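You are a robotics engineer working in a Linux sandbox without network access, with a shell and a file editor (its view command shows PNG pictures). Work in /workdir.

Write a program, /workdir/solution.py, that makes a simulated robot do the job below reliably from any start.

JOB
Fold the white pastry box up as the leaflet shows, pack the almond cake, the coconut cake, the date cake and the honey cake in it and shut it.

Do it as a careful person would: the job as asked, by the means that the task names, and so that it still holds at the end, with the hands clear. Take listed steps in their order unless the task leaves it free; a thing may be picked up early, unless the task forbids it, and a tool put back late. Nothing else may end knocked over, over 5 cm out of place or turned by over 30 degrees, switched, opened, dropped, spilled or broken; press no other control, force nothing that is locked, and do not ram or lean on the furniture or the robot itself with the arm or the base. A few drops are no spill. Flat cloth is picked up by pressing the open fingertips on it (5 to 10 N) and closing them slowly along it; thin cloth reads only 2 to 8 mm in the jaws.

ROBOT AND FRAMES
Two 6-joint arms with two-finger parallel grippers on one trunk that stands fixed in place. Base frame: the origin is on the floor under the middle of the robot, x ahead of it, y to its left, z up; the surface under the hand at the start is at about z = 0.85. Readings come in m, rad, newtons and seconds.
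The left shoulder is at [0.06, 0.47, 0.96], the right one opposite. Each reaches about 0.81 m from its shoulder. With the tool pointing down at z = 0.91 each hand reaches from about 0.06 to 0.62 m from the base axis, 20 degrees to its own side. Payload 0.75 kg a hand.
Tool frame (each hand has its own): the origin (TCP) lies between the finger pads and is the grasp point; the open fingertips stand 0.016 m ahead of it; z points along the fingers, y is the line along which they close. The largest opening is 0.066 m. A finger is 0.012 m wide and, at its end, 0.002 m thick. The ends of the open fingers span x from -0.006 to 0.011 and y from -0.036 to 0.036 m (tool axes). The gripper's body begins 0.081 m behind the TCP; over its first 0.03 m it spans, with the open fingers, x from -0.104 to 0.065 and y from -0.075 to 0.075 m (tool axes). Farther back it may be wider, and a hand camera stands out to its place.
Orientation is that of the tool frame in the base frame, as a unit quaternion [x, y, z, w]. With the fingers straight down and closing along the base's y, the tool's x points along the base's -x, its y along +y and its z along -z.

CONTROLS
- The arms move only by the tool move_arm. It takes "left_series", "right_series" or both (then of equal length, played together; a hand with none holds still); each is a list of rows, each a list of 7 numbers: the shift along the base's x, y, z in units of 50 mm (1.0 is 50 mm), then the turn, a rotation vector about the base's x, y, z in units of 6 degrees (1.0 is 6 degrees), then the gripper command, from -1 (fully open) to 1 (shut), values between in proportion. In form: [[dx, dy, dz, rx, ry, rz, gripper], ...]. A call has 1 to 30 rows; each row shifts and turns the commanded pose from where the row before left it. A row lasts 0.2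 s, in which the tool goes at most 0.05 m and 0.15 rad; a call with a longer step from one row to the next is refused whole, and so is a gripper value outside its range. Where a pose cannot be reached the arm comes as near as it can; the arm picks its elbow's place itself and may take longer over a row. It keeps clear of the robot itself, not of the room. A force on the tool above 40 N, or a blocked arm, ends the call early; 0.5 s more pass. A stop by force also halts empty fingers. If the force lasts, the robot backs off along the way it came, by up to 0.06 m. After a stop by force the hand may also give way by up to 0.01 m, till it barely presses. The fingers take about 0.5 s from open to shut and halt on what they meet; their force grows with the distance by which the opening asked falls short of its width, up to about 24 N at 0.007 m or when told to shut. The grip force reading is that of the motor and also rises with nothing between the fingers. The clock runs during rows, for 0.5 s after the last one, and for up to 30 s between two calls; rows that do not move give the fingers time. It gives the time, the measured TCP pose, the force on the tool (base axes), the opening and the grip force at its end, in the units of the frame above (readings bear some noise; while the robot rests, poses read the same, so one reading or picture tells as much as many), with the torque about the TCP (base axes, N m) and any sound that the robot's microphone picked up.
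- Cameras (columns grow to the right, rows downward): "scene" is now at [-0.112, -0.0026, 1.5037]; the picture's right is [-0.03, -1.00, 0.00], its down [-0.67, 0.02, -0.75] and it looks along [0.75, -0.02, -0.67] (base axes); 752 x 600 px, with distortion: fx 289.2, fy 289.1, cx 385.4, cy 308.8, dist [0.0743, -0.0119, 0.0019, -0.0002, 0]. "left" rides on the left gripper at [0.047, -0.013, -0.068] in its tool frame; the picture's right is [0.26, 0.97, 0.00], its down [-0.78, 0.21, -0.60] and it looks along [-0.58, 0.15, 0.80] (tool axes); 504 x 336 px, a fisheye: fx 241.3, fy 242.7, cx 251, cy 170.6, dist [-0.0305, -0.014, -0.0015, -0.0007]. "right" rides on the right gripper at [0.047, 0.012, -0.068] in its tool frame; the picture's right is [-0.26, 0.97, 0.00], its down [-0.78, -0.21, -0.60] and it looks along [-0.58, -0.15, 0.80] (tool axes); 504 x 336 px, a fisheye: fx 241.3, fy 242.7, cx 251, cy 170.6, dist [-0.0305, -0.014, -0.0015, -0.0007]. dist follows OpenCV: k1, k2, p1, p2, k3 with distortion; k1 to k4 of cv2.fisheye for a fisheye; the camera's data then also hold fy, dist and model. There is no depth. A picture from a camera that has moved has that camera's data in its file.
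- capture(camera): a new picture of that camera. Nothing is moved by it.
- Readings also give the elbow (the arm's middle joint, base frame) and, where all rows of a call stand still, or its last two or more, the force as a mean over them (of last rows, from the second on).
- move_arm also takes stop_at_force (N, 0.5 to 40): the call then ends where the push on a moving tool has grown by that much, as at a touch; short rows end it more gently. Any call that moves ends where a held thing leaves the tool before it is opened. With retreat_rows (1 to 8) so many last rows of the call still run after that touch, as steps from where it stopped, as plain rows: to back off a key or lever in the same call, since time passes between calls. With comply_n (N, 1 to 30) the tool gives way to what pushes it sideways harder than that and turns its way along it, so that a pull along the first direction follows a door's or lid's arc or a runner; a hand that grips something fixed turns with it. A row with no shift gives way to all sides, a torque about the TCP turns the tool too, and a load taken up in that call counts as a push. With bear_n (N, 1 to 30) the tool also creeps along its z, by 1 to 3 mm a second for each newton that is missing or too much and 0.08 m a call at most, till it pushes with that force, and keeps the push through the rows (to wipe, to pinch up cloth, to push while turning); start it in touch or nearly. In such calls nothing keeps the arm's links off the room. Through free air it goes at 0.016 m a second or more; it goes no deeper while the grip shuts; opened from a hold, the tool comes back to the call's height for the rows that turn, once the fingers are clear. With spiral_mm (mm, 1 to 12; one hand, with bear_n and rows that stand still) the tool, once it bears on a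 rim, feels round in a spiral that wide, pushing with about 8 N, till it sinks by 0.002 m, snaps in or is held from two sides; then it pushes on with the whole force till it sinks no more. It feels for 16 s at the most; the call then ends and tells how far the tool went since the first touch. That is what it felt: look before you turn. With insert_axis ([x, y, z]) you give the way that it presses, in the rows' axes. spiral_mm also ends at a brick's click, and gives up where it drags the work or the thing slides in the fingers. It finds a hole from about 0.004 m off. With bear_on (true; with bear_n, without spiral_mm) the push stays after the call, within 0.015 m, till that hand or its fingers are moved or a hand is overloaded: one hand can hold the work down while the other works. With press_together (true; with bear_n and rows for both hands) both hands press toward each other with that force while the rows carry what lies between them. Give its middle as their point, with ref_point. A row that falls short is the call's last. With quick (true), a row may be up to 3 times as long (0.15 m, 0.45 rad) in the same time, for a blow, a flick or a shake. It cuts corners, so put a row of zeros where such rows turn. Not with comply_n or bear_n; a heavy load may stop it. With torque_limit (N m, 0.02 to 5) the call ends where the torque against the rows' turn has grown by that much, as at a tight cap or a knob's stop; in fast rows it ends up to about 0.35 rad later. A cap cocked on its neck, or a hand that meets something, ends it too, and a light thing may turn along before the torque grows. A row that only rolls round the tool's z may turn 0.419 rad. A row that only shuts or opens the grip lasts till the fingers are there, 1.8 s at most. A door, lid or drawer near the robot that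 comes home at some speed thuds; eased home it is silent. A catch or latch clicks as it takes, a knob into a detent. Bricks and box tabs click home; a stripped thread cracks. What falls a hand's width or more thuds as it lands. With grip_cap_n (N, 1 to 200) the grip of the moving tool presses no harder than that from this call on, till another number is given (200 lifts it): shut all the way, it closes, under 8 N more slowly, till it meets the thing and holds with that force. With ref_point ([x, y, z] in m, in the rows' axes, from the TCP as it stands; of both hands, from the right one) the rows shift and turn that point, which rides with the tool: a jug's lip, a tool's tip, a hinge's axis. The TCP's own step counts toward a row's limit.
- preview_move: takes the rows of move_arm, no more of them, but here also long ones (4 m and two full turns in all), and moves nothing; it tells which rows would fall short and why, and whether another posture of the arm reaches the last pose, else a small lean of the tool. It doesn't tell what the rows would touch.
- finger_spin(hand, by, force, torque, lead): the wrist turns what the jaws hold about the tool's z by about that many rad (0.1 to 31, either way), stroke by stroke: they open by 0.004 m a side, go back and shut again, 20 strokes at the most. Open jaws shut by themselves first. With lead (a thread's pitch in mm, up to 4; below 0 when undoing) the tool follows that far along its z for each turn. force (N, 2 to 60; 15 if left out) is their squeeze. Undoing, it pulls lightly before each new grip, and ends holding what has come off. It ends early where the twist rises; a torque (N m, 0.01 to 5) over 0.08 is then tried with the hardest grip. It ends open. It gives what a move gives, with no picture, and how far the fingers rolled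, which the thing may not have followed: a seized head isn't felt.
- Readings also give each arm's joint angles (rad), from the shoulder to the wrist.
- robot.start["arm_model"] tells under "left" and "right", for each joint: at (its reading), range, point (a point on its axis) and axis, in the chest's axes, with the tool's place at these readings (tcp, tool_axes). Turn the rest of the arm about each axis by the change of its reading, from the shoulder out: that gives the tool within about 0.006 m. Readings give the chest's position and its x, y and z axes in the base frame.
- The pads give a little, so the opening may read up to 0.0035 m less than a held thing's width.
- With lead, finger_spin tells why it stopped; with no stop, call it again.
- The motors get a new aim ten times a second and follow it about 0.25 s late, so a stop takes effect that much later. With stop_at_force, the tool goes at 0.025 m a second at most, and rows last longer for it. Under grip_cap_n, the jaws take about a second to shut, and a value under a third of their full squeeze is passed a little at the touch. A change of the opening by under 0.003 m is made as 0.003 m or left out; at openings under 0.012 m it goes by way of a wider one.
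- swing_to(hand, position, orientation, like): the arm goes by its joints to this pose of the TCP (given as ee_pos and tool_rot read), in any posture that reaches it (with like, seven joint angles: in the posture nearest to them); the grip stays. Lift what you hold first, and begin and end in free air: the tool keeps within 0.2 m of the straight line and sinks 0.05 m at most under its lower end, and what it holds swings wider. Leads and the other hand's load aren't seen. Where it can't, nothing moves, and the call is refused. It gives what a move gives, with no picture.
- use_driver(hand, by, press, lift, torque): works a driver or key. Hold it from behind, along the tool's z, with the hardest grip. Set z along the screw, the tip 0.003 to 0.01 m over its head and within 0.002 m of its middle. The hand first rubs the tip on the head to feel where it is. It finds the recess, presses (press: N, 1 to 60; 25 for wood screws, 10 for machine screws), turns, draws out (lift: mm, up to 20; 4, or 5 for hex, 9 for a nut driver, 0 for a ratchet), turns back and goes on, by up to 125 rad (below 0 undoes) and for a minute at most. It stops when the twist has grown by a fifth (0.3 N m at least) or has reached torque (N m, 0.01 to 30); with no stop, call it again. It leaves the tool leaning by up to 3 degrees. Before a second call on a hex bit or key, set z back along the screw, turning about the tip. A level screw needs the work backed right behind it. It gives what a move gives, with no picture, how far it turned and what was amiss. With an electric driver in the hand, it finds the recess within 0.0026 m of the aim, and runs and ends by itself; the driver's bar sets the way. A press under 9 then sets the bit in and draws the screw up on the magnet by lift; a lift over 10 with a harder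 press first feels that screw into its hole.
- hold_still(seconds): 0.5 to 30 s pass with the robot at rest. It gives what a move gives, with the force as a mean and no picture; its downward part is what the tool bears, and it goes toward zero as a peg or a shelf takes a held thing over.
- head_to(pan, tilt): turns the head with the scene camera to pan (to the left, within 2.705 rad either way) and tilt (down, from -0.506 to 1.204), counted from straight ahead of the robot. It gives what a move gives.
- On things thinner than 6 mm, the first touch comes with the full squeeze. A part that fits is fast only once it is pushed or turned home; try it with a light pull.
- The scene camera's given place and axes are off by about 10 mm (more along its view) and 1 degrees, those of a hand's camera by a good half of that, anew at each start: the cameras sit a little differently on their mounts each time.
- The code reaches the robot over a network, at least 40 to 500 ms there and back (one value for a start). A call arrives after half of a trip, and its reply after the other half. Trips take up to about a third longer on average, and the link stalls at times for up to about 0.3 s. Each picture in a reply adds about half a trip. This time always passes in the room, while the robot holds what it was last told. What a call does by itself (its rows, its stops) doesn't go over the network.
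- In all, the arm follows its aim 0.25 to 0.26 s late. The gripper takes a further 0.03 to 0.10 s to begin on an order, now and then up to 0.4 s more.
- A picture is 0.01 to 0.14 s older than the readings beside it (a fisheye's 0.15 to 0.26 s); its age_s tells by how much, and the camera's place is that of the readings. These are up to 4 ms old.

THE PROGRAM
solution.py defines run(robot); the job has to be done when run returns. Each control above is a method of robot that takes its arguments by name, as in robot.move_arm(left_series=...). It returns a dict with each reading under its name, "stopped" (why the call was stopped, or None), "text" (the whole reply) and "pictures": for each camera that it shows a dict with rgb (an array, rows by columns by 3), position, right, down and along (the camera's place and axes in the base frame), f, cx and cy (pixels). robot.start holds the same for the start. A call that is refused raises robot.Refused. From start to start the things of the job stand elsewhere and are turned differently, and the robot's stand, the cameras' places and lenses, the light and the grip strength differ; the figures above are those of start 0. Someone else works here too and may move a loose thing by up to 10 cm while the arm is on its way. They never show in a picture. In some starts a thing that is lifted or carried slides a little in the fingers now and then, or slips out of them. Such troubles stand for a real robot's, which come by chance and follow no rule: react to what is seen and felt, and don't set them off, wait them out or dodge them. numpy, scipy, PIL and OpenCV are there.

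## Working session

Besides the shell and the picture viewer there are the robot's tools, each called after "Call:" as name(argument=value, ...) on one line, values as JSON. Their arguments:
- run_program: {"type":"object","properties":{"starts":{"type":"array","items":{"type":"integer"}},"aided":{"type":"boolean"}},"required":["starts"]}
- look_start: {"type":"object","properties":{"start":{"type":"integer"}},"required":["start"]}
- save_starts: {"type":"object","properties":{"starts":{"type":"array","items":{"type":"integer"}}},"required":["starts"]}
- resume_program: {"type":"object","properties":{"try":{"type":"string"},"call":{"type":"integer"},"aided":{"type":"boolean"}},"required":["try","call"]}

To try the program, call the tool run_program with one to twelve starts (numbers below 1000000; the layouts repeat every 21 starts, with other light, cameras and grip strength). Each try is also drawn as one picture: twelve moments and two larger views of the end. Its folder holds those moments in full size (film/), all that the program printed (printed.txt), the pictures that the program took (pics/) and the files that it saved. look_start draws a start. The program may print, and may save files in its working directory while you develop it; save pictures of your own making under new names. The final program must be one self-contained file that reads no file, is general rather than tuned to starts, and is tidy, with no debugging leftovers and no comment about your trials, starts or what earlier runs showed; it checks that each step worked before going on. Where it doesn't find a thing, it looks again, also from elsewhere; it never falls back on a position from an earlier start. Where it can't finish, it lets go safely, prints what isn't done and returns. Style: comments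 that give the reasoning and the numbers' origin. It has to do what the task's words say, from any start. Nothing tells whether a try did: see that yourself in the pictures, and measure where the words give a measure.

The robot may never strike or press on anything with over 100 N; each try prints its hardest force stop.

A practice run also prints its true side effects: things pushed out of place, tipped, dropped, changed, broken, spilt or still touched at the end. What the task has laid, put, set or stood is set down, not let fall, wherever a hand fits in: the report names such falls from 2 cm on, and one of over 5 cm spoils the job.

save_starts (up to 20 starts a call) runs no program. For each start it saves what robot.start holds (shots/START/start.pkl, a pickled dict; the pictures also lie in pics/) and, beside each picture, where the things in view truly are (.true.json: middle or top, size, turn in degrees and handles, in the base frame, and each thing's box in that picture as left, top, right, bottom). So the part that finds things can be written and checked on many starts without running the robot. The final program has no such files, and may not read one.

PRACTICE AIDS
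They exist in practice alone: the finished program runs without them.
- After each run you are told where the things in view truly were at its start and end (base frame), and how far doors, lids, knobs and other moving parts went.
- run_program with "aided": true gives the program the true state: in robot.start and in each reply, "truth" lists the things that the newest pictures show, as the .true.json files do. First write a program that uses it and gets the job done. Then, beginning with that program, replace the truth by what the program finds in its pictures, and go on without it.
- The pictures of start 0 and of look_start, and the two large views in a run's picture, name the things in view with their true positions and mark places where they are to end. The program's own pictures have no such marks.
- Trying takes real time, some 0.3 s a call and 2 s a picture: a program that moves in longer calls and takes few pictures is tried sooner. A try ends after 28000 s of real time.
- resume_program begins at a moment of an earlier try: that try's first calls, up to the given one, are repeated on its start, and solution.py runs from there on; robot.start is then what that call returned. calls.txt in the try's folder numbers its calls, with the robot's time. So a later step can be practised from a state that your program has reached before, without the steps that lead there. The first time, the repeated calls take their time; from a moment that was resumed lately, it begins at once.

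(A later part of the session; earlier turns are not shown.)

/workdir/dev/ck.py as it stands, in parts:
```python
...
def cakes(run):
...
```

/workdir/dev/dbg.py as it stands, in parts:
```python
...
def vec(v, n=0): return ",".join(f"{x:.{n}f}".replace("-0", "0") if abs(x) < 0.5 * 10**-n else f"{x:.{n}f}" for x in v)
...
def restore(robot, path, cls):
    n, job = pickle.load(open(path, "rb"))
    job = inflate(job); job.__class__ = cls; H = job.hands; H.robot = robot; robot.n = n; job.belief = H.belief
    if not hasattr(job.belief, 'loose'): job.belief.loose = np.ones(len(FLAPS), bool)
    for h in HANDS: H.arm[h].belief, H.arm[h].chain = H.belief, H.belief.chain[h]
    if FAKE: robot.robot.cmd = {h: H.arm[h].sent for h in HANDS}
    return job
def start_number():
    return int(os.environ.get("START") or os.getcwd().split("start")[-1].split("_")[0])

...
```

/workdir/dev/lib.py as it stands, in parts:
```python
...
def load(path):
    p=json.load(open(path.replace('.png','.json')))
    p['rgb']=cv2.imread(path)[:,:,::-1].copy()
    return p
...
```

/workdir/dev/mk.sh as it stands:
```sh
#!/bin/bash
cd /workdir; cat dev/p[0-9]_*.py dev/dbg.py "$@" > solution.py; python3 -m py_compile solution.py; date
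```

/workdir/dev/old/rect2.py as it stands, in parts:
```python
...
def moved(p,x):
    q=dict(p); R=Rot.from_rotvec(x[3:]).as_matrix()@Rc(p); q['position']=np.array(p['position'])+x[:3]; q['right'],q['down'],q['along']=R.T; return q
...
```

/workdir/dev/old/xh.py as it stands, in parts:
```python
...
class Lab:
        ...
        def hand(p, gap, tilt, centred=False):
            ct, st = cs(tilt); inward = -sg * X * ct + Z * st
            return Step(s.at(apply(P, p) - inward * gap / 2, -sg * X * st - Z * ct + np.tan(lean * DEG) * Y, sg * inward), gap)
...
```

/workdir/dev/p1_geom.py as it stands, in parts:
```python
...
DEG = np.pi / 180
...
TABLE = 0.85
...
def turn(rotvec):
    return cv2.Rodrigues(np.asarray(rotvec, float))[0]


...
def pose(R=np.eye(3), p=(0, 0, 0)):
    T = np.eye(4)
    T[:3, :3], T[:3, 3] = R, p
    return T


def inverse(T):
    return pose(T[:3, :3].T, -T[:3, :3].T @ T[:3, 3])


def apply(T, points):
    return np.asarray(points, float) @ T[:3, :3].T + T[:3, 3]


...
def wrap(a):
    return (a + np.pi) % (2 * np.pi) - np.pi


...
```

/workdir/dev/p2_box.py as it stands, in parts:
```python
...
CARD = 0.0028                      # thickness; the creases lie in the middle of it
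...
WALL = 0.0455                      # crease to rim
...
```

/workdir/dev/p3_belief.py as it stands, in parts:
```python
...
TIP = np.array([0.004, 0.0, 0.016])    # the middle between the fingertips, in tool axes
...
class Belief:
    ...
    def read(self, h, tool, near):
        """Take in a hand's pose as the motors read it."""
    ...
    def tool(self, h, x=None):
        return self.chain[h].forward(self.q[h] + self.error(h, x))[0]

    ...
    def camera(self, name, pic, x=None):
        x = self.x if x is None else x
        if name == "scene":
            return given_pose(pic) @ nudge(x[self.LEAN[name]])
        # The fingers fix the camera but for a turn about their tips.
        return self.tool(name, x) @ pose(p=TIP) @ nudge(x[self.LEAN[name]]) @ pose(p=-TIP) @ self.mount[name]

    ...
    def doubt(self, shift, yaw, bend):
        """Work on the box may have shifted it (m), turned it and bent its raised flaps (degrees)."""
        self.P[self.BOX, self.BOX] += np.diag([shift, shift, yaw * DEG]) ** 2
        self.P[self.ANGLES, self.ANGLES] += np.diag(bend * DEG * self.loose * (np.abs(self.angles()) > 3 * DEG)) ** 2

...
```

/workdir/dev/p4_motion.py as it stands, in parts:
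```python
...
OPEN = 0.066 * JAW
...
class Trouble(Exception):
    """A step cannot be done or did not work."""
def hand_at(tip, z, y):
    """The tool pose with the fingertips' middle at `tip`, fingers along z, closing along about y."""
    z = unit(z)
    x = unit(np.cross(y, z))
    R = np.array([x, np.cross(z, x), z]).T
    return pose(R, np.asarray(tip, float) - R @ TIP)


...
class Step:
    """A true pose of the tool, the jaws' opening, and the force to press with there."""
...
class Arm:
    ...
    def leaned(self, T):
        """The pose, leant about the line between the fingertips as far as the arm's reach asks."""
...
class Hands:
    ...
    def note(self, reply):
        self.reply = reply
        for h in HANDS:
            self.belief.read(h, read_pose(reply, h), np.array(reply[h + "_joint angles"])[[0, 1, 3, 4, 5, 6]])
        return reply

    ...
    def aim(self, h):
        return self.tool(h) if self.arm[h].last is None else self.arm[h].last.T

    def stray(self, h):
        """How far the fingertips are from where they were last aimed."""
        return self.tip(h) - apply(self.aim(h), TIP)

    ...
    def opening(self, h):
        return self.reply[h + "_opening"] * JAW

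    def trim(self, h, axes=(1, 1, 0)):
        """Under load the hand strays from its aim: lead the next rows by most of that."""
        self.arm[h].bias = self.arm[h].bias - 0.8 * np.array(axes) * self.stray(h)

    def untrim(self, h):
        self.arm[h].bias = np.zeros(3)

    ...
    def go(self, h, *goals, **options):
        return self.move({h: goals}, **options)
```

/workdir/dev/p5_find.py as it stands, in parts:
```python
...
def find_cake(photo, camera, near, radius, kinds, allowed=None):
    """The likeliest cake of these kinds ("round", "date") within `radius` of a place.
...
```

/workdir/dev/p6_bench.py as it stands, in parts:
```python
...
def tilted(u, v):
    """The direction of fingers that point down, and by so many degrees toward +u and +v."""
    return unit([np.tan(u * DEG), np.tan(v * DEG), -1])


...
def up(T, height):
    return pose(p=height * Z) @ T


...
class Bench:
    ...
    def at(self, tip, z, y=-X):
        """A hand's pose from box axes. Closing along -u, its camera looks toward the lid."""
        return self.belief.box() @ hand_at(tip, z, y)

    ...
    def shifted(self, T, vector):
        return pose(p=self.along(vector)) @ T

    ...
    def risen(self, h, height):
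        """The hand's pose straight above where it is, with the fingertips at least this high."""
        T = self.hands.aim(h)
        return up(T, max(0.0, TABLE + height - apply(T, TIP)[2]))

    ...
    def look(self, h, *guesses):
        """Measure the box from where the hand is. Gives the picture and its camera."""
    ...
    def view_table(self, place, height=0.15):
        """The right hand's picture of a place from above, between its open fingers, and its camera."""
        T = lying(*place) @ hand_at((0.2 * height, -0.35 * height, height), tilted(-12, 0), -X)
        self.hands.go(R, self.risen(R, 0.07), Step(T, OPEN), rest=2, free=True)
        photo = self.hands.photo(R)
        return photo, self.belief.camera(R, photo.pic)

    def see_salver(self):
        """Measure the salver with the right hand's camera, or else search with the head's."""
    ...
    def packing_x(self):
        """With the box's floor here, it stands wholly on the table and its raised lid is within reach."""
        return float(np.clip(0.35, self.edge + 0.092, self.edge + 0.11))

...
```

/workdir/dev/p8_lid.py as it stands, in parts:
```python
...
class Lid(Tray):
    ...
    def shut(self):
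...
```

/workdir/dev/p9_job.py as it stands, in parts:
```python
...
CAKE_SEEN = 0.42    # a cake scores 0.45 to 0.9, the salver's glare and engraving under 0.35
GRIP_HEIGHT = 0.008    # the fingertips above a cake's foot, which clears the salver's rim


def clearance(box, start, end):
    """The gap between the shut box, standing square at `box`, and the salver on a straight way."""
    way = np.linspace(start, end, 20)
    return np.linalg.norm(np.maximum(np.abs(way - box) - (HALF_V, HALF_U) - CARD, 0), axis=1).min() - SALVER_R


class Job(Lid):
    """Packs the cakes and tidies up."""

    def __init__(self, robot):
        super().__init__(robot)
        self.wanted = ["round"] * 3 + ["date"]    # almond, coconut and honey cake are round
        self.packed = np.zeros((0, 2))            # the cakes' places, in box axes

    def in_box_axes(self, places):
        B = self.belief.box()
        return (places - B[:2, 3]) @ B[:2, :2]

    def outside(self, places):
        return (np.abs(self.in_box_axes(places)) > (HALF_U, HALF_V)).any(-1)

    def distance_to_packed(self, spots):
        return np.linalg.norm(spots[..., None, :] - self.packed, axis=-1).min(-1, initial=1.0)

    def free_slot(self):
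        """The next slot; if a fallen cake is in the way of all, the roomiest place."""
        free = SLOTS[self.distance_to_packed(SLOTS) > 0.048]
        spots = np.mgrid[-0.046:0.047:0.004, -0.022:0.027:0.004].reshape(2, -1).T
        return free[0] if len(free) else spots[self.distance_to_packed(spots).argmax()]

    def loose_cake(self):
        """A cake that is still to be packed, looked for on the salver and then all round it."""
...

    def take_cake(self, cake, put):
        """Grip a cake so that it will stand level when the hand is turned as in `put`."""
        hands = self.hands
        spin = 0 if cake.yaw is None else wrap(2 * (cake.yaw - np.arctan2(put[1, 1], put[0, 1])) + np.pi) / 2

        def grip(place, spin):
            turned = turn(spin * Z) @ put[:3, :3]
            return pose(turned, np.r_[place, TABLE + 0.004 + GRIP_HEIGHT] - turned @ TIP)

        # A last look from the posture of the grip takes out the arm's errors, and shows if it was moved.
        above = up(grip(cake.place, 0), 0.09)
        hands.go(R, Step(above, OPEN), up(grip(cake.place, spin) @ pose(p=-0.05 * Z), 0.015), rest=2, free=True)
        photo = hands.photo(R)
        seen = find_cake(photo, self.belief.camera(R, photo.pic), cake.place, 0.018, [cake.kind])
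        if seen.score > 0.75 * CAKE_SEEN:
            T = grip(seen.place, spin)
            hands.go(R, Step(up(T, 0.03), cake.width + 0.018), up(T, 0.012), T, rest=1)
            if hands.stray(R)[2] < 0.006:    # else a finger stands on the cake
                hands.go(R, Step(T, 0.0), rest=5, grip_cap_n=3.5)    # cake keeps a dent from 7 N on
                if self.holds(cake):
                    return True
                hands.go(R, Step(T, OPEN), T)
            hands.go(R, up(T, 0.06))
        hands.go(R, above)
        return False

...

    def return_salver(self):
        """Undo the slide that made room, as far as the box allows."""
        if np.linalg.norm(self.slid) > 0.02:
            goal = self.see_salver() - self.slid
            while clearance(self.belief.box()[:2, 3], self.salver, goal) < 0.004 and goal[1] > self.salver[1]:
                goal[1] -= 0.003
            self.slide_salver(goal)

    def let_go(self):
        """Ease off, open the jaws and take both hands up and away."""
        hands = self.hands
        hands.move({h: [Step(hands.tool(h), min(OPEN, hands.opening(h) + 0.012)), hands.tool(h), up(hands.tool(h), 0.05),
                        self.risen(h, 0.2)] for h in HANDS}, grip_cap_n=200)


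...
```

```bash
cd /workdir && cat dev/p6_bench.py; cat runs/054_start76/calls.txt | tail -n 100 | cut -c1-160 | head -5; ls runs/054_start76 | head -20
```

```text
# ---------------------------------------------------------------- looking, holding and placing

L, R = HANDS
OTHER = {L: R, R: L}
SIDE = {L: -1, R: 1}    # the sign of u on each hand's side of the box
SQUARE = -90 * DEG      # the box's yaw with its lid away from the robot
SALVER_SEEN = 0.35      # a whole rim scores 0.5 to 0.9, other things 0.2


def tilted(u, v):
    """The direction of fingers that point down, and by so many degrees toward +u and +v."""
    return unit([np.tan(u * DEG), np.tan(v * DEG), -1])


def ramp(x, xs, ys):
    return float(np.interp(x, xs, ys))


def cos_sin(degrees):
    return np.cos(degrees * DEG), np.sin(degrees * DEG)


def up(T, height):
    return pose(p=height * Z) @ T


def lying(x, y, yaw=SQUARE):
    return pose(turn(yaw * Z), (x, y, TABLE))


class Bench:
    """The two hands at the table: where things are, and how they are held and shifted."""

    def __init__(self, robot):
        self.hands = Hands(robot)
        self.belief = self.hands.belief
        self.slid = np.zeros(2)    # how far the salver has been slid from its place

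    def at(self, tip, z, y=-X):
        """A hand's pose from box axes. Closing along -u, its camera looks toward the lid."""
        return self.belief.box() @ hand_at(tip, z, y)

    def along(self, vector):
        return self.belief.box()[:3, :3] @ np.array(vector, float)

    def shifted(self, T, vector):
        return pose(p=self.along(vector)) @ T

    def degrees(self, flap):
        return self.belief.angle(flap) / DEG

    def panels(self, **degrees):
        angles = self.belief.angles()
        for flap, value in degrees.items():
            angles[FLAPS.index(flap)] = value * DEG
        return panel_poses(angles)

    def risen(self, h, height):
        """The hand's pose straight above where it is, with the fingertips at least this high."""
        T = self.hands.aim(h)
        return up(T, max(0.0, TABLE + height - apply(T, TIP)[2]))

    def aside(self, h, gap=0.0):
        """The way to a place beside the box, out of the other hand's way."""
        return [self.risen(h, 0.075), Step(self.at((SIDE[h] * 0.15, -0.03, 0.09), tilted(-SIDE[h] * 22, 0)), gap)]

    # -------- looking

    def find(self, spread, photo=None):
        """Search the head camera's picture for the box, within so many degrees of its last yaw."""
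        belief, photo = self.belief, photo or self.hands.photo("scene")
        x, y, yaw = belief.x[belief.BOX]
        yaws = yaw + np.arange(-spread, spread, 4) * DEG
        _, *found = find_box(photo, belief.camera("scene", photo.pic), belief.angles(), np.array([x, y]), yaws)
        # The head camera's own error goes into what it finds, so the doubt is left wide.
        belief.assume(belief.BOX, found, [0.02, 0.02, 4 * DEG])
        return belief.see("scene", photo) >= SEEN

    def look(self, h, *guesses):
        """Measure the box from where the hand is. Gives the picture and its camera."""
        hands, belief, guesses = self.hands, self.belief, guesses or ({},)
        photo = hands.photo(h)
        if h not in belief.mount:
            belief.mount[h] = fit_mount(photo, belief.given_mount[h], hands.opening(h), belief.rng)
        relative, gap = inverse(belief.box()) @ hands.aim(h), hands.arm[h].gap
        for _ in range(2):
            if belief.see(h, photo, guesses) >= SEEN:
                return photo, belief.camera(h, photo.pic)
            belief.doubt(0.012, 5, 4)
        # Someone may have moved it: search with the head's camera, and look again from higher up.
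        belief.assume_angles(guesses[0])
        found = self.find(50)
        hands.go(h, up(hands.aim(h), 0.04), Step(up(hands.aim(h), 0.05), OPEN), rest=2, free=True)
        photo = hands.photo(h)
        if belief.see(h, photo, guesses) < SEEN and not found:
            raise Trouble("the box is not to be seen where it should be")
        camera, T = belief.camera(h, photo.pic), belief.box() @ relative
        hands.go(h, Step(up(T, 0.05), gap), T, rest=2, free=True)
        return photo, camera

    def survey(self):
        """Find the blank, the table's edge and the salver, and choose the place to work at."""
        hands, belief = self.hands, self.belief
        photo = Photo(hands.robot.start["pictures"]["scene"])
        belief.x[belief.BOX] = 0.4, 0.1, 0.0
        for y in (0.25, 0.33):
            if self.find(180, photo):
                break
            # The hands hide it: draw them apart and toward the robot.
            hands.move({h: [lying(0, 0) @ hand_at((SIDE[h] * y, 0.22, 0.17), -Z, -X)] for h in HANDS}, rest=2, free=True)
            photo = hands.photo("scene")
        else:
            raise Trouble("the flat box is not to be seen")
        x, y, _ = belief.x[belief.BOX]
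        over = lying(x - 0.04, y)
        hands.move({L: [over @ hand_at((-0.01, 0, 0.11), -Z, -X)],
                    R: [over @ hand_at((max(0.22, y), -0.03, 0.12), tilted(-25, 0), -X)]}, rest=2, free=True)
        for h in HANDS:
            self.look(h)
        camera = belief.camera("scene", photo.pic)
        _, edge, slope = find_table_edge(photo, camera)
        _, self.salver = find_salver(photo, camera)
        self.see_salver()
        # Both hands reach well between y = 0.03 and 0.1; the leaflet stands 0.5 m left of the salver.
        self.y = np.clip(self.salver[1] + 0.27, 0.03, 0.1)
        self.edge = edge + slope * self.y

    # -------- the salver

    def view_table(self, place, height=0.15):
        """The right hand's picture of a place from above, between its open fingers, and its camera."""
        T = lying(*place) @ hand_at((0.2 * height, -0.35 * height, height), tilted(-12, 0), -X)
        self.hands.go(R, self.risen(R, 0.07), Step(T, OPEN), rest=2, free=True)
        photo = self.hands.photo(R)
        return photo, self.belief.camera(R, photo.pic)

    def see_salver(self):
        """Measure the salver with the right hand's camera, or else search with the head's."""
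        hands = self.hands
        for height in (0.15, 0.19, 0.17, 0.21):
            score, place = find_salver(*self.view_table(self.salver, height), self.salver, (0.22, 0.22))
            if score < SALVER_SEEN:
                hands.go(R, lying(0.3, -0.35) @ hand_at((0, 0, 0.2), -Z, -X))
                photo = hands.photo("scene")
                score, place = find_salver(photo, self.belief.camera("scene", photo.pic))
                self.salver = place if score > SALVER_SEEN else self.salver
                continue
            near, self.salver = np.linalg.norm(place - self.salver) < 0.04, place
            if near:
                return place
        raise Trouble("the salver is not to be seen")

    def slide_salver(self, goal):
        """Slide the salver with one fingertip on its bare middle."""
        hands = self.hands
        for _ in range(4):
            way = goal - self.salver
            if np.linalg.norm(way) < 0.015:
                return
            T = lying(*self.salver) @ hand_at((0, 0, 0.004), tilted(-12, 8), -X)
            end = pose(p=np.r_[way + 0.012 * unit(way), 0]) @ T    # the soft arm trails by that
            hands.go(R, Step(up(T, 0.07), 0.0), up(T, 0.035), up(T, 0.008), Step(T, push=-11 * Z), Step(T, push=-11 * Z))
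            hands.go(R, Step(end, push=-11 * Z), stride=0.018, rest=1)
            here = pose(p=hands.stray(R) * (1, 1, 0)) @ end
            hands.go(R, Step(here, push=-6 * Z), here, up(here, 0.04))
            start, self.salver = self.salver, apply(here, TIP)[:2]
            self.slid = self.slid + self.see_salver() - start
        raise Trouble("the salver does not slide")

    def make_room(self):
        """Slide the salver the least way that clears the flat blank and the hand at the right wing.
        It stays on the near part of the table, which is bare."""
        def room(places):
            wing = np.array([self.lid_x() + 0.207, self.y - 0.21])
            return np.minimum(self.y - 0.243 - places[..., 1], np.linalg.norm(places - wing, axis=-1) - 0.11)

        if room(self.salver) < 0:
            places = np.mgrid[self.edge + 0.12:max(0.42, self.edge + 0.15):0.005, -0.35:0:0.005].reshape(2, -1).T
            places = places[room(places) > 0.018]
            self.slide_salver(places[np.linalg.norm(places - self.salver, axis=1).argmin()])

    def lid_x(self):
        """With the box's floor here, the lid is within reach and the floor's middle on the table."""
        return max(0.28, self.edge + 0.045)

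    def packing_x(self):
        """With the box's floor here, it stands wholly on the table and its raised lid is within reach."""
        return float(np.clip(0.35, self.edge + 0.092, self.edge + 0.11))

    # -------- holding and shifting the box

    def hold(self, h, tip, z, force, y=-X, brace=(0, 0, 0), meanwhile=None):
        """Pin the box to the table with shut fingers, till that hand is given another goal."""
        hands, T = self.hands, self.at(tip, z, y)
        way = [Step(up(T, 0.062), 0.0), up(T, 0.014), up(T, 0.002), Step(T, push=-force / 2 * Z), Step(T, push=-force * Z)]
        hands.move({h: way, **({OTHER[h]: meanwhile} if meanwhile else {})})
        # The joints' friction takes a part of the lead: make up for what the reading lacks.
        force += np.clip(1.3 * (force - hands.force(h)[2]), -5, 12)
        hands.holding[h] = Step(T, 0.0, self.along(brace) - force * Z)

    def drag_blank(self, x, y):
        """Bring the flat blank here, square, under pressing fingertips: two hands turn it."""
        hands, belief = self.hands, self.belief
        for _ in range(10):
            *now, yaw = belief.x[belief.BOX]
            spin = wrap(SQUARE - yaw)
            goal = np.array([x, y])
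            while min(np.linalg.norm(apply(lying(*goal, a), MARK_PLACE)[:, :2] - self.salver, axis=1).min()
                      for a in yaw + np.linspace(0, spin, 12)) < SALVER_R + 0.008:
                goal[1] += 0.005    # keep off the salver in all of the turn that is still to come
            way = goal - now
            if np.linalg.norm(way) < 0.018 and abs(spin) < 6 * DEG:
                return
            # The blank follows by about two thirds, as the soft arms trail and the pads creep.
            way = 1.45 * way / max(1, np.linalg.norm(way) / 0.12)
            both = abs(spin) >= 6 * DEG and now[1] < 0.175
            spin = np.clip(1.4 * spin + 4 * DEG * np.sign(spin), -50 * DEG, 50 * DEG) * both
            spots = {h: SIDE[h] * 0.105 for h in HANDS} if both else {L: -0.02}

            def press(h, t, height, force=0):
                spot = apply(lying(*(now + t * way), SQUARE + (t - 0.5) * spin), (spots[h], 0, CARD + height))
                return Step(lying(*spot[:2]) @ hand_at((0, 0, CARD + height), tilted(-SIDE[h] * 18, 8), -X), 0.0, -force * Z)

            goals = {h: [press(h, 0, 0.03)] for h in spots}
            if not both:
                goals[R] = [self.risen(R, 0.07), lying(0.33, min(now[1] + way[1], now[1], 0.15) - 0.24)
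                            @ hand_at((0, 0, 0.09), tilted(-22, 0), -X)]
            hands.move(goals, free=True)
            hands.move({h: [press(h, 0, 0.007), press(h, 0, 0, 10), press(h, 0, 0, 10),
                            *[press(h, t, 0, 10) for t in np.linspace(1 / 8, 1, 8)], press(h, 1, 0, 10),
                            press(h, 0.85, 0, 2), press(h, 0.85, 0.03), press(h, 0.7, 0.085)] for h in spots}, rest=2)
            belief.x[belief.BOX] += np.r_[way, spin] / 1.45
            belief.doubt(0.004 + 0.12 * np.linalg.norm(way), 2 + 0.15 * abs(spin) / DEG, 0)
            self.look(L)
        raise Trouble("the flat box does not slide to the place for work")

    def wall_grip(self, lean=8, h=L):
        return self.at((SIDE[h] * HALF_U, -0.015, 0.026), tilted(0, lean))

    def take_wall(self, lean=8, h=L):
        """Pinch the side wall that is nearer to this hand."""
        hands = self.hands
        for _ in range(3):
            hands.move({h: [self.risen(h, 0.075), Step(up(self.wall_grip(lean, h), 0.055), 0.035)],
                        OTHER[h]: self.aside(OTHER[h])}, rest=2, free=True)
            self.look(h)
            grip = self.wall_grip(lean, h)
            hands.go(h, grip, grip, Step(grip, 0.0), rest=2)
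            if 0.001 < hands.opening(h) < 0.005:
                return
            hands.go(h, Step(grip, 0.035), grip)
            self.belief.doubt(0.01, 4, 3)
        raise Trouble("the box's side is not to be gripped")

    def leave_wall(self, h=L):
        grip = self.wall_grip(h=h)
        self.hands.go(h, Step(grip, 0.035), grip, up(grip, 0.06), rest=2)

    def carry_wall(self, x, y, lean=8):
        """With the wall in the left hand, slide the box here."""
        start = self.wall_grip(lean)
        self.belief.x[self.belief.BOX] = x, y, SQUARE
        self.hands.go(L, up(start, 0.003), up(self.wall_grip(lean), 0.003), self.wall_grip(lean), stride=0.03)
        self.belief.doubt(0.004, 2, 2)

    def place(self, x, y, within=0.012):
        """Bring the box with its sides up here, square."""
        for slack in (1, 1.4, 1.8, 2.2, 2.6):
            *now, yaw = self.belief.x[self.belief.BOX]
            if np.linalg.norm(np.subtract(now, (x, y))) < slack * within and abs(wrap(yaw - SQUARE)) < slack * 5 * DEG:
                return
            self.take_wall()
            self.carry_wall(x, y)
            self.leave_wall()
            self.look(L)
        raise Trouble("the box does not come to the place for work")

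    def pad(self, crease, outward, sign, lean=0):
        """Poses for one finger's pad against a flap that hinges at `crease` and lies toward `outward`.

        The pad is `radius` from the crease, on the outside of the flap at `angle`; the fingers point
        `tilt` toward the box and `lean` along the crease. `sign` picks the finger."""
        crease = np.array([*crease, CARD / 2])

        def pad(radius, angle, tilt, gap=0.04, lift=0.0, out=0.0, over=0.0, down=0.0):
            """`out` and `over` push along the flap and across it, `down` on the table (N)."""
            (ca, sa), (ct, st), (cl, sl) = cos_sin(angle), cos_sin(tilt), cos_sin(lean)
            radial, across, low = outward * ca + Z * sa, Z * ca - outward * sa, outward * ct - Z * st
            tip = crease + radius * radial - ramp(angle, (0, 60), (0.001, 0.002)) * across + (lift + 0.0048 * abs(sl)) * Z
            z = (-outward * st - Z * ct) * cl + np.cross(Z, outward) * sl
            return Step(self.at(tip - low * gap / 2, z, sign * low), gap, self.along(out * radial + over * across - down * Z))
        return pad
154 380.6 s move_arm
155 382.5 s move_arm
156 386.0 s move_arm
157 389.2 s move_arm
158 391.2 s move_arm
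calls.txt
film
film.png
pics
printed.txt
solution.py
```

```bash
cd /workdir && sed -n 1,50p dev/p2_box.py; grep -n "^TIP\|^JAW" dev/p*.py; tail -n 62 runs/061_start76/out.txt | cut -c1-200 | head -48
```

```text
# ---------------------------------------------------------------- the box
# Box frame: origin on the table under the middle of the floor panel, u to the right,
# v toward the lid, w up. All sizes were measured on the flat blank.

CARD = 0.0028                      # thickness; the creases lie in the middle of it
HALF_U, HALF_V = 0.0865, 0.0765    # floor panel, middle to crease
WALL = 0.0455                      # crease to rim
EAR_V = 0.0731                     # the ears' creases
LID_U, LID_V, TUCK_V = 0.0826, 0.1222, 0.265
ROLL_V = (-0.1214, -0.1283)        # the two creases of the front wall's top


def mirrored(half):
    return half + [(-u, v) for u, v in half[::-1]]


def build_panels():
    """name: (parent, a point on the crease, the axis that folds it up, convex outline)."""
    rim = HALF_U + WALL
    panels = {
        "floor": (None, (0, 0), X, mirrored([(HALF_U, -HALF_V), (HALF_U, HALF_V)])),
        "front": ("floor", (0, -HALF_V), -X, mirrored([(HALF_U, ROLL_V[0]), (HALF_U, -HALF_V)])),
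        "top": ("front", (0, ROLL_V[0]), -X, mirrored([(0.0835, ROLL_V[1]), (0.0835, ROLL_V[0])])),
        "inner": ("top", (0, ROLL_V[1]), -X, mirrored([(0.0815, -0.172), (0.0835, ROLL_V[1])])),
        "back": ("floor", (0, HALF_V), X, mirrored([(HALF_U, HALF_V), (HALF_U, LID_V)])),
        "lid": ("back", (0, LID_V), X, mirrored([(LID_U, LID_V), (LID_U, TUCK_V)])),
        "tuck": ("lid", (0, TUCK_V), X, mirrored([(0.0765, TUCK_V), (0.0655, 0.302)])),
    }
    halves = {
        "side": ("floor", (HALF_U, 0), -Y,
                 [(HALF_U, -EAR_V), (rim, -EAR_V), (rim, EAR_V), (HALF_U, EAR_V)]),
        "front ear": ("side", (0.11, -EAR_V), -X,
                      [(0.0895, -0.1324), (0.12, -0.1324), (0.1304, -0.112), (0.1304, -EAR_V),
                       (0.0895, -EAR_V)]),
        "back ear": ("side", (0.11, EAR_V), X,
                     [(0.0895, EAR_V), (0.1304, EAR_V), (0.1304, 0.105), (0.12, 0.1256),
                      (0.0895, 0.1256)]),
        "wing": ("lid", (LID_U, 0.19), -Y,
                 [(LID_U, 0.128), (0.093, 0.132), (0.103, 0.141), (0.112, 0.154), (0.12, 0.17),
                  (0.12, 0.244), (LID_U, 0.2575)]),
    }
    for which, s in (("left", -1), ("right", 1)):
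        for name, (parent, (u, v), axis, outline) in halves.items():
            parent = f"{which} side" if parent == "side" else parent
            panels[f"{which} {name}"] = (parent, (s * u, v), axis * (1, s, 1),
                                         [(s * a, b) for a, b in outline[::s]])
    return panels

dev/p3_belief.py:5:TIP = np.array([0.004, 0.0, 0.016])    # the middle between the fingertips, in tool axes
dev/p3_belief.py:10:JAW = 1.035                            # the fingertips' true gap for each metre of the reading
  (177) cake 0.90 105 date err -6,-5 yaw -74.0
  (178) see left 0.54 1.7s err -2,-6,0 to 86/90 in 93/89
[179 436s] take_cake:1855 R 335,12,71 off 0,2,0 F 0,-4,-1 op 68.3 |   
  (180) cake 0.84 110 date err -4,-9 yaw -74.0
[181 439s] take_cake:1860 R 315,4,11 off -1,-2,-1 F -1,1,2 op 53.9 |   
[182 442s] take_cake:1862 R 315,3,10 off -1,-3,-2 F 0,0,1 op 31.0 | dat=321,-277,863  
[183 446s] put_cake:1878 R -44,-21,35 off -1,-2,1 F -1,1,2 op 31.0 | dat=300,81,885  
[184 448s] put_cake:1878 R -45,-22,12 off -2,-3,3 F 0,0,4 op 31.0 | dat=299,82,862  
[185 450s] put_cake:1887 R -44,-21,11 off -1,-2,2 F 1,-1,2 op 42.4 |   
[186 452s] put_cake:1888 R -43,-19,86 off 0,0,-3 F -1,-1,-4 op 42.4 |   
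[187 456s] view_table:1085 R 325,13,139 off 1,0,-1 F -2,4,1 op 68.3 |   
  (188) cake 0.70  almo err -4,-9
  (189) see left 0.57 1.7s err -2,-6,0 to 86/90 in 93/89
[190 464s] take_cake:1855 R 378,80,71 off 1,0,0 F 0,0,2 op 68.3 |   
  (191) cake 0.79  almo err -7,-12
[192 467s] take_cake:1860 R 355,75,12 off -3,-1,0 F 0,1,2 op 65.1 |   
[193 471s] take_cake:1862 R 356,74,10 off -2,-3,-2 F 0,-1,1 op 37.8 | alm=393,-317,864  
[194 475s] put_cake:1878 R -20,25,36 off -3,-5,2 F -1,-1,2 op 38.0 | alm=346,57,891  
[195 477s] put_cake:1878 R -17,30,9 off 0,0,0 F -1,2,1 op 38.0 | alm=351,54,863  
[196 479s] put_cake:1887 R -17,30,8 off 0,0,-1 F 0,-1,2 op 51.4 |   
[197 480s] put_cake:1888 R -17,30,88 off 0,0,-1 F -1,0,-2 op 51.4 | li=23  
[198 485s] view_table:1085 R 324,13,140 off 1,0,0 F -3,4,1 op 68.1 |   
  (199) cake 0.73  coco err -6,-6
  (200) see left 0.59 0.1s err -2,-6,0 to 86/90 in 93/89
[201 492s] take_cake:1855 R 301,118,72 off 0,0,1 F 0,0,2 op 68.1 |   
  (202) cake 0.74  coco err -7,-11
[203 494s] take_cake:1860 R 281,115,12 off -2,-2,0 F 0,1,3 op 63.9 |   
[204 498s] take_cake:1862 R 281,114,11 off -3,-3,-1 F 1,-1,2 op 41.5 | coc=433,-242,864  
[205 502s] put_cake:1878 R 14,-23,36 off -3,-4,1 F 0,-1,3 op 41.5 | coc=298,23,889  
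[206 503s] put_cake:1878 R 16,-20,10 off -1,-1,0 F -1,0,3 op 41.5 | coc=300,21,863  
[207 505s] put_cake:1887 R 17,-20,9 off 0,-1,-2 F -2,1,2 op 52.9 |   
[208 506s] put_cake:1888 R 17,-18,86 off 0,1,-4 F -1,1,-4 op 52.9 |   
[209 511s] view_table:1085 R 324,13,138 off 0,0,-2 F -2,4,0 op 68.3 |   
  (210) cake 0.72  hone err -8,-6
  (211) see left 0.60 0.1s err -2,-6,0 to 86/90 in 93/89
[212 517s] take_cake:1855 R 261,40,71 off 0,0,0 F 0,0,2 op 68.3 |   
  (213) cake 0.52  hone err -7,-8
[214 520s] take_cake:1860 R 240,40,12 off -1,-2,0 F 0,1,3 op 65.1 |   
[215 524s] take_cake:1862 R 239,38,10 off -2,-3,-2 F 0,0,2 op 38.0 | hon=358,-202,863  
[216 528s] put_cake:1878 R 42,27,36 off -1,-3,1 F 0,1,2 op 38.0 | hon=348,-6,890  
[217 529s] put_cake:1878 R 40,27,11 off -3,-3,1 F -1,0,2 op 37.8 | hon=347,-4,865  
[218 531s] put_cake:1887 R 42,27,10 off -1,-3,1 F 1,-2,2 op 51.4 | hon=347,-4,862 rbe=86  
[219 533s] put_cake:1888 R 42,31,87 off -1,1,-2 F -1,1,-2 op 51.4 |   
[220 537s] pack:1922 R 99,-51,109 off -1,-1,-1 F -6,3,0 op 0.0 |   
== shut call 220
[221 539s] view_lid:1617 L -110,40,211 off 0,0,1 F -3,-3,-2 op 68.1 |   
  (222) see left 0.57 1.7s err -2,-7,0 to 86/90 in 93/89 rbe 90/86
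[223 546s] lower_lid:1725 R 18,-81,22 off -2,0,2 F 3,-1,2 op 0.0 L -17,188,118 off 3,-2,3 F -5,-7,-1 op 68.1 | box=326,38,-90 alm=354,55,863 coc=304,22,863 dat=303,83,862 hon=352,-3,862  
```

```bash
cd /workdir && sed -n 1,30p dev/clear.py; sed -n 1,30p dev/p3_belief.py; python3 - <<'E'
import pickle,glob
s=pickle.load(open(sorted(glob.glob('shots/*/start.pkl'))[0],'rb'))
print(s['arm_model']['left']['range'])
E
```

```text
"""Design-time clearance model of the hands."""
import numpy as np
from scipy.spatial import cKDTree
def loft(sections, step=0.005):
    pts=[]
    for (z0,*a),(z1,*b) in zip(sections,sections[1:]):
        for t in np.linspace(0,1,max(2,int(abs(z1-z0)/step)+1)):
            x0,x1,y0,y1=np.array(a)*(1-t)+np.array(b)*t; z=z0+(z1-z0)*t
            xs=np.linspace(x0,x1,max(2,int((x1-x0)/step)+1)); ys=np.linspace(y0,y1,max(2,int((y1-y0)/step)+1))
            for i,x in enumerate(xs):
                for j,y in enumerate(ys):
                    if t in(0,1) or i in(0,len(xs)-1) or j in(0,len(ys)-1): pts.append((x,y,z))
    return np.array(pts)
def block(x0,x1,y,z0,z1): return loft([(z0,x0,x1,-y,y),(z1,x0,x1,-y,y)],0.008)
FINGER=loft([(0.016,-0.001,0.0086,-0.0004,0.0019),(-0.03,-0.017,0.018,0.004,0.0213),(-0.081,-0.025,0.025,0.004,0.04)],0.004)
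PARTS=[('bar',block(-0.037,0.037,0.075,-0.108,-0.081)),('eye',block(0.035,0.065,0.024,-0.095,-0.068)),('d405',block(-0.104,-0.06,0.022,-0.15,-0.103)),('mount',block(-0.06,-0.02,0.02,-0.165,-0.115)),('motor',block(-0.028,0.028,0.028,-0.25,-0.108))]
BODY=np.vstack([p for n,p in PARTS]); LABEL=['finger']*(2*len(FINGER))+sum([[n]*len(p) for n,p in PARTS],[])
def cloud(T,gap):
    f=FINGER+(0,gap/2,0)
    return np.vstack([f,f*(1,-1,1),BODY])@T[:3,:3].T+T[:3,3]
def between(A,ga,B,gb):
    d,i=cKDTree(cloud(A,ga)).query(cloud(B,gb),distance_upper_bound=0.08); j=d.argmin()
    return (d[j],LABEL[i[j]],LABEL[j]) if d[j]<1 else (1,'','')


# ---------------------------------------------------------------- what is known, and how well

TIP = np.array([0.004, 0.0, 0.016])    # the middle between the fingertips, in tool axes
SEEN, SURE = 0.4, 0.58                 # a right fit lays 0.5 to 0.9 of the marks on edges
JUMP_COST, GUESS_COST = 8, 3           # in marks that meet an edge
JUMPS = [r * np.array([np.cos(a), np.sin(a)]) for r, n in ((0, 1), (0.022, 6), (0.044, 10))
         for a in np.linspace(0, 2 * np.pi, n, endpoint=False)]
JAW = 1.035                            # the fingertips' true gap for each metre of the reading


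def finger_marks(opening):
    """Points and directions on the three edges that outline each finger for its hand camera."""
    half = opening / JAW / 2
    edges = [((0.0086, half + 0.0019, 0.016), (0.206, 0.422, -1), np.linspace(0.003, 0.028, 12)),
             ((-0.001, half - 0.0004, 0.016), (-0.355, 0.095, -1), np.linspace(0.003, 0.045, 14)),
             ((0.0086, half - 0.0004, 0.016), (-1, 0, 0), np.linspace(0.0024, 0.0072, 5))]
    marks = [(TIP + JAW * ((np.array(p) + t * np.array(d)) * (1, s, 1) - TIP), unit(d) * (1, s, 1),
              (0.006, s * (half + 0.003), -0.004))
             for s in (1, -1) for p, d, ts in edges for t in ts]
    return map(np.array, zip(*marks))


def fit_mount(photo, mount, opening, rng):
    """Shift the camera on its hand till the black fingers lie where the picture shows them."""
    points, directions, cores = finger_marks(opening)
    pic, sd = photo.pic, 0.006

    def fit(shift):
[[-3.05433, 3.05433], [-1.81514, 1.22173], [0.0, 0.0], [0.03491, 3.10669], [-3.05433, 3.05433], [-1.8326, 2.19911], [-3.05433, 3.05433]]
```

```bash
cd /workdir && ls runs/054_start76/film runs/054_start76/pics | tail -n 40 | tr '\n' ' '; cat dev/pics.py; ls runs/061_start76/*.pkl runs/061_start81/*.pkl | grep at_ | tr '\n' ' '
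```

```text
216_right.json 216_right.png 225_right.json 225_right.png 226_left.json 226_left.png 228_right.json 228_right.png 237_right.json 237_right.png 239_right.json 239_right.png 240_left.json 240_left.png 242_right.json 242_right.png 251_right.json 251_right.png 253_right.json 253_right.png 254_left.json 254_left.png 256_right.json 256_right.png 262_right.json 262_right.png 263_left.json 263_left.png 265_right.json 265_right.png 274_right.json 274_right.png 275_left.json 275_left.png 277_right.json 277_right.png 287_left.json 287_left.png 299_left.json 299_left.png import sys,glob,cv2,numpy as np
# usage: pics.py cols scale run:idx[,idx][:x0,y0,x1,y1] ...   (idx = k-th picture taken by the program, or a file stem)
cols,scale=int(sys.argv[1]),float(sys.argv[2]); ims=[]
for a in sys.argv[3:]:
    p=a.split(':'); d=glob.glob(f'/workdir/runs/{p[0]}')[0]
    fs=[f for f in sorted(glob.glob(d+'/pics/*.png')) if '/000_' not in f]
    for i in p[1].split(','):
        if i[0]=='f': f=sorted(glob.glob(d+'/film/*.png'))[int(i[1:])]
        else: f=fs[int(i)] if i.lstrip('-').isdigit() else f'{d}/pics/{i}.png'
        im=cv2.imread(f)
        if len(p)>2: x0,y0,x1,y1=map(int,p[2].split(',')); im=im[y0:y1,x0:x1]
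        im=cv2.resize(im,None,fx=scale,fy=scale,interpolation=cv2.INTER_CUBIC)
        cv2.putText(im,p[0][-7:]+' '+i+' '+f.split('/')[-1][:-4],(4,14),0,0.5,(0,255,0),1); ims.append(im)
h=max(i.shape[0] for i in ims); w=max(i.shape[1] for i in ims)
ims=[cv2.copyMakeBorder(i,0,h-i.shape[0],0,w-i.shape[1],0) for i in ims]
while len(ims)%cols: ims.append(ims[0]*0)
cv2.imwrite('/workdir/v/a.png',np.vstack([np.hstack(ims[i:i+cols]) for i in range(0,len(ims),cols)]))
runs/061_start76/at_113_fold_lid.pkl runs/061_start76/at_123_fold_wing_left.pkl runs/061_start76/at_135_fold_wing_right.pkl runs/061_start76/at_147_raise_lid.pkl runs/061_start76/at_157_bend_tuck.pkl runs/061_start76/at_166_pack.pkl runs/061_start76/at_220_shut.pkl runs/061_start76/at_233_return_salver.pkl runs/061_start76/at_24_raise_side_right.pkl runs/061_start76/at_38_fold_ears_right.pkl runs/061_start76/at_50_fold_ears_left.pkl runs/061_start76/at_62_crease_front.pkl runs/061_start76/at_88_roll_front.pkl runs/061_start76/at_9_raise_side_left.pkl runs/061_start81/at_114_fold_lid.pkl runs/061_start81/at_124_fold_wing_left.pkl runs/061_start81/at_136_fold_wing_right.pkl runs/061_start81/at_148_raise_lid.pkl runs/061_start81/at_158_bend_tuck.pkl runs/061_start81/at_167_pack.pkl runs/061_start81/at_17_raise_side_left.pkl runs/061_start81/at_233_shut.pkl runs/061_start81/at_246_return_salver.pkl runs/061_start81/at_31_raise_side_right.pkl runs/061_start81/at_45_fold_ears_right.pkl runs/061_start81/at_57_fold_ears_left.pkl runs/061_start81/at_69_crease_front.pkl runs/061_start81/at_89_roll_front.pkl 
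```

```bash
cd /workdir && cp dev/p9_job.py keep/p9_before_regrip.py && python3 - <<'E'
s=open('dev/p9_job.py').read()
a=s.index("    def take_cake(self, cake, put):"); b=s.index("    def return_salver(self):")
new='''    def take_cake(self, h, cake, put, spin=0):
        """Grip a cake with the hand leaning as in `put`, so that it will stand level there."""
        hands = self.hands

        def grip(place, spin):
            return moved(pose(turn(spin * Z)) @ put, np.r_[place, TABLE + 0.004 + GRIP_HEIGHT])

        # A last look from the posture of the grip takes out the arm's errors, and shows if it was moved.
        above = up(grip(cake.place, 0), 0.09)
        hands.go(h, Step(above, OPEN), up(grip(cake.place, spin) @ pose(p=-0.05 * Z), 0.015), rest=2, free=True)
        photo = hands.photo(h)
        seen = find_cake(photo, self.belief.camera(h, photo.pic), cake.place, 0.018, [cake.kind])
        if seen.score > 0.75 * CAKE_SEEN:
            T = grip(seen.place, spin)
            hands.go(h, Step(up(T, 0.03), cake.width + SPARE), up(T, 0.012), T, rest=1)
            if hands.stray(h)[2] < 0.006:    # else a finger stands on the cake
                hands.go(h, Step(T, 0.0), rest=5, grip_cap_n=3.5)    # cake keeps a dent from 7 N on
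                if self.holds(h, cake):
                    return True
                hands.go(h, Step(T, cake.width + SPARE), T)
            hands.go(h, up(T, 0.06))
        hands.go(h, above)
        return False

    def holds(self, h, cake):
        return cake.width - 0.014 < self.hands.opening(h) < cake.width + 0.008

    def put_cake(self, h, cake, put, lift):
        """Carry the cake so high and stand it on the floor. Tells whether it stayed in the hand."""
        hands, T = self.hands, self.hands.aim(h)
        put = up(put, hands.stray(h)[2])
        for way in ([up(T, 0.02), up(T, lift), up(put, lift), up(put, 0.025)], [up(put, 0.008), put]):
            stopped = hands.go(h, *way, rest=1, carrying=True)
            if stopped:    # give the slow jaws time to show whether it is gone
                hands.go(h, hands.tool(h), rest=6)
            if not self.holds(h, cake):
                break
            if stopped:
                hands.go(h, way[-1], rest=1)
            hands.trim(h)
        held = self.holds(h, cake)
        hands.go(h, Step(hands.aim(h), max(hands.opening(h) + 0.011, cake.width + 0.005)), rest=1)
        hands.go(h, up(hands.aim(h), 0.02), self.risen(h, 0.085), up(put, 0.08))
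        hands.untrim(h)
        return held

    def finger_room(self, T, gap):
        """How far fingers that are open so wide stay from the box's walls and the packed cakes."""
        corners = np.vstack([(FINGER_CORNERS + gap / 2 * Y) * (1, side, 1) for side in (1, -1)])
        spots = apply(inverse(self.belief.box()) @ T, corners)[:, :2]
        return min((FLOOR_HALF - np.abs(spots - FLOOR_MIDDLE)).min(),
                   self.distance_to_packed(spots[corners[:, 2] > 0]).min() - 0.02)

    def grip_in_box(self, cake, slot):
        """The left hand's pose at the slot, turned so that the fingers have most room there and round
        a cake that lies in the box. None where they do not fit in."""
        start, end = np.r_[cake.place, TABLE + CARD + GRIP_HEIGHT], apply(self.belief.box(), (*slot, CARD + GRIP_HEIGHT))
        arm, grips = self.hands.arm[L], [(0.0, None)]
        # The date cake is held across its short diagonal or by a pair of faces.
        for yaw in np.arange(5, 180, 10) * DEG if cake.yaw is None else (cake.yaw + np.array([56, 90, 124]) * DEG) % np.pi:
            with contextlib.suppress(Trouble):
                put = arm.leaned(moved(arm.leaned(hand_at(start, -Z, turn(yaw * Z) @ X)), end))
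                room = min(self.finger_room(moved(put, start), cake.width + SPARE), self.finger_room(put, cake.width))
                grips.append((room * put[2, 2]**2, put))
        return max(grips, key=itemgetter(0))[1]

    def recover(self, cake, slot):
        """If a cake that slipped lies in the box, take it up again and stand it in its slot; the left
        hand reaches there without much lean. Gives its place in the box, or None."""
        def allowed(places):
            return ~self.outside(places) & (self.distance_to_packed(self.in_box_axes(places)) > 0.025)

        for tries_left in (3, 2, 1, 0):
            middle = self.belief.box()[:2, 3]
            cake = find_cake(*self.view_table(middle, 0.15), middle, 0.1, [cake.kind], allowed)
            if cake.score < CAKE_SEEN:
                return None
            put = self.grip_in_box(cake, slot) if tries_left else None
            if put is None:
                print("A cake slipped into the box and stays where it fell: the fingers do not get hold of it there.")
                return self.in_box_axes(cake.place)
            self.hands.go(R, self.at((0.2, -0.03, 0.12), tilted(-25, 0)))
            stood = self.take_cake(L, cake, put) and self.put_cake(L, cake, put, 0.03)
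            self.watch_box()
            if stood:
                return slot

    def watch_box(self):
        """Take the left hand to a place beside the box from which its camera sees into it."""
        self.hands.go(L, self.risen(L, 0.1), Step(self.at((-0.19, -0.06, 0.12), tilted(20, 5)), OPEN),
                      rest=2, free=True, grip_cap_n=200)

    def pack(self):
        hands = self.hands
        box = np.array([self.packing_x(), self.y])
        while box[1] < 0.13 and clearance(box, self.salver, self.salver - self.slid) < 0:
            box[1] += 0.005    # leave room for the salver to go back
        self.place(*box)
        self.watch_box()
        self.see_salver()
        for _ in range(10):
            cake = self.loose_cake()
            self.belief.doubt(0.002, 1, 1)
            self.look(L)
            slot = self.free_slot()
            put = hands.arm[R].leaned(self.at((*slot, CARD + GRIP_HEIGHT), tilted(-27, 0), -Y))
            spin = 0 if cake.yaw is None else wrap(2 * (cake.yaw - np.arctan2(put[1, 1], put[0, 1])) + np.pi) / 2
            if not self.take_cake(R, cake, put, spin):
                continue
            place = slot if self.put_cake(R, cake, put, WALL + 0.021) else self.recover(cake, slot)
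            if place is not None:
                self.packed = np.vstack([self.packed, place])
                self.wanted.remove(cake.kind)
            if not self.wanted:
                hands.go(R, Step(self.at((0.1, -0.05, 0.11), tilted(-25, 10)), 0.0), grip_cap_n=200)
                return
        raise Trouble("a cake does not stay in the fingers")

'''
s=s[:a]+new+s[b:]
s=s.replace('''GRIP_HEIGHT = 0.008    # the fingertips above a cake's foot, which clears the salver's rim
''','''GRIP_HEIGHT = 0.008    # the fingertips above a cake's foot, which clears the salver's rim
SPARE = 0.018          # by so much the jaws are wider than a cake as they come down round it
FLOOR_MIDDLE, FLOOR_HALF = np.array([0, 0.003]), np.array([0.08, 0.069])    # within the ears and the inner wall
# A finger's outer corners, from its pad's plane: at its end, and where it passes the box's rim.
FINGER_CORNERS = np.array([(-0.001, 0.002, 0.016), (0.009, 0.002, 0.016), (-0.014, 0.018, -0.021), (0.016, 0.018, -0.021)])
''')
s=s.replace('''class Job(Lid):''','''def moved(T, tip):
    """The pose T, shifted till the fingertips are at `tip`."""
    return pose(T[:3, :3], tip - T[:3, :3] @ TIP)


class Job(Lid):''')
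open('dev/p9_job.py','w').write(s)
E
cat > dev/w6.py <<'E'
# practice only: lets chosen cakes go over the box, to exercise the recovery
import glob
DROPS = {76: {0: (0.03, 0.035), 1: (0.056, 0.0), 3: (0.0, 0.045)}, 81: {0: (0.05, -0.01), 2: (0.02, -0.04), 3: (0.045, 0.01)}}
_put = Job.put_cake
def put_cake(self, h, cake, put, lift):
    spot = DROPS[start_number()].pop(len(self.packed), None) if h == R else None
    if spot is None: return _put(self, h, cake, put, lift)
    hands, T = self.hands, self.hands.aim(h)
    there = moved(put, apply(self.belief.box(), (*spot, CARD + GRIP_HEIGHT + lift)))
    hands.go(h, up(T, 0.02), up(T, lift), there)
    hands.go(h, Step(self.shifted(there, (-0.01, 0, 0)), OPEN), rest=3)
    hands.go(h, up(put, 0.08))
    return False
Job.put_cake = put_cake
_gib = Job.grip_in_box
def grip_in_box(self, cake, slot):
    put = _gib(self, cake, slot)
    note("  in box at", vec(self.in_box_axes(cake.place) * 1000), "none" if put is None else f"closing {np.arctan2(put[1, 1], put[0, 1]) / DEG:.0f} lean {np.arccos(-put[2, 2]) / DEG:.0f}")
    return put
Job.grip_in_box = grip_in_box
def work(robot):
    job = restore(robot, glob.glob(f"/workdir/runs/061_start{start_number()}/at_*_pack.pkl")[0], Job)
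    try:
        job.pack(); job.shut(); job.return_salver(); note("DONE"); print("DONE")
    finally:
        job.let_go(); job.hands.photo("scene")
E
dev/mk.sh dev/w6.py
```

```text
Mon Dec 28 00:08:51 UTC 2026
```

Call:
resume_program(try="061_start76", call=166, aided=true)

```text
start 76: the program ran to its end; ended at 636 s after 96 calls; force stops 0; side effects: date cake was dropped, not set down; date cake was let fall 5 cm into its place; honey cake was let fall 4 cm into its place; picture: runs/062_start76/film.png
truly, at the start (base frame, m): white pastry box middle [0.351, 0.066, 0.851], turned -109.0 degrees; almond cake middle [0.397, -0.317, 0.864], turned 16.0 degrees; white pastry box inside top [0.353, 0.066, 0.853], turned -109.0 degrees; coconut cake middle [0.438, -0.244, 0.864], turned -74.0 degrees; date cake middle [0.324, -0.276, 0.863], turned -74.0 degrees; honey cake middle [0.364, -0.203, 0.863], turned 16.0 degrees; white pastry box right side middle [0.315, -0.037, 0.851], turned to 0.0 degrees (shut 90.0, open 0.0); white pastry box front wall middle [0.257, 0.099, 0.851], turned to -0.0 degrees (shut 90.0, open 0.0); white pastry box right front ear middle [0.219, -0.003, 0.851], turned to -0.0 degrees (shut 90.0, open 0.0); white pastry box wall top middle [0.233, 0.107, 0.851], turned to -0.0 degrees (shut 90.0, open 0.0); white pastry box inner wall middle [0.209, 0.116, 0.851], turned to -0.0 degrees (shut 90.0, open 0.0); white pastry box right back ear middle [0.408, -0.069, 0.851], turned to 0.0 degrees (shut 90.0, open 0.0); white pastry box back wall middle [0.445, 0.034, 0.851], turned to -0.0 degrees (shut 90.0, open 0.0); white pastry box left side middle [0.387, 0.169, 0.851], turned to 0.0 degrees (shut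 90.0, open 0.0); white pastry box left front ear middle [0.291, 0.203, 0.851], turned to 0.0 degrees (shut 90.0, open 0.0); cake salver middle [0.381, -0.26, 0.853], turned -29.0 degrees
truly, at the end (base frame, m): white pastry box middle [0.322, 0.043, 0.851], turned -94.0 degrees; white pastry box inside top [0.323, 0.043, 0.853], turned -94.0 degrees; white pastry box wall top middle [0.248, 0.048, 0.897], turned to 89.8 degrees (shut 90.0, open 0.0); white pastry box lid flap middle [0.257, 0.048, 0.881], turned to 87.5 degrees (shut 90.0, open 0.0); white pastry box front wall middle [0.245, 0.048, 0.874], turned to 89.3 degrees (shut 90.0, open 0.0); white pastry box inner wall middle [0.252, 0.048, 0.874], turned to 89.3 degrees (shut 90.0, open 0.0); white pastry box lid middle [0.329, 0.043, 0.898], turned to 91.9 degrees (shut 90.0, open 0.0); white pastry box left side middle [0.327, 0.13, 0.874], turned to 89.6 degrees (shut 90.0, open 0.0); white pastry box right lid wing middle [0.32, -0.037, 0.881], turned to 97.5 degrees (shut 90.0, open 0.0); white pastry box right side middle [0.316, -0.043, 0.874], turned to 90.8 degrees (shut 90.0, open 0.0); white pastry box back wall middle [0.399, 0.038, 0.874], turned to 87.1 degrees (shut 90.0, open 0.0); cake salver middle [0.381, -0.26, 0.853], turned -29.0 degrees; orange half middle [0.595, -0.425, 0.868], turned 83.0 degrees; orange half middle [0.68, -0.425, 0.868], turned 88.0 degrees
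truly, parts that move: white pastry box right side turns from 90 (shut) to 0 (open) degrees: 0 at the start, 0 to 161.4 on the way, 90.8 at the end; white pastry box front wall turns from 90 (shut) to 0 (open) degrees: -0 at the start, -0 to 90.6 on the way, 89.3 at the end; white pastry box right front ear turns from 90 (shut) to 0 (open) degrees: -0 at the start, -78.9 to 172 on the way, 89.6 at the end; white pastry box wall top turns from 90 (shut) to 0 (open) degrees: -0 at the start, -0 to 90.4 on the way, 89.8 at the end; white pastry box inner wall turns from 90 (shut) to 0 (open) degrees: -0 at the start, -0 to 133.6 on the way, 89.3 at the end; white pastry box right back ear turns from 90 (shut) to 0 (open) degrees: 0 at the start, -78.9 to 172 on the way, 89.4 at the end; white pastry box back wall turns from 90 (shut) to 0 (open) degrees: -0 at the start, -2.3 to 90.6 on the way, 87.1 at the end; white pastry box left side turns from 90 (shut) to 0 (open) degrees: 0 at the start, 0 to 161.1 on the way, 89.6 at the end
A cake slipped into the box and stays where it fell: the fingers do not get hold of it there.
A cake slipped into the box and stays where it fell: the fingers do not get hold of it there.
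DONE
```

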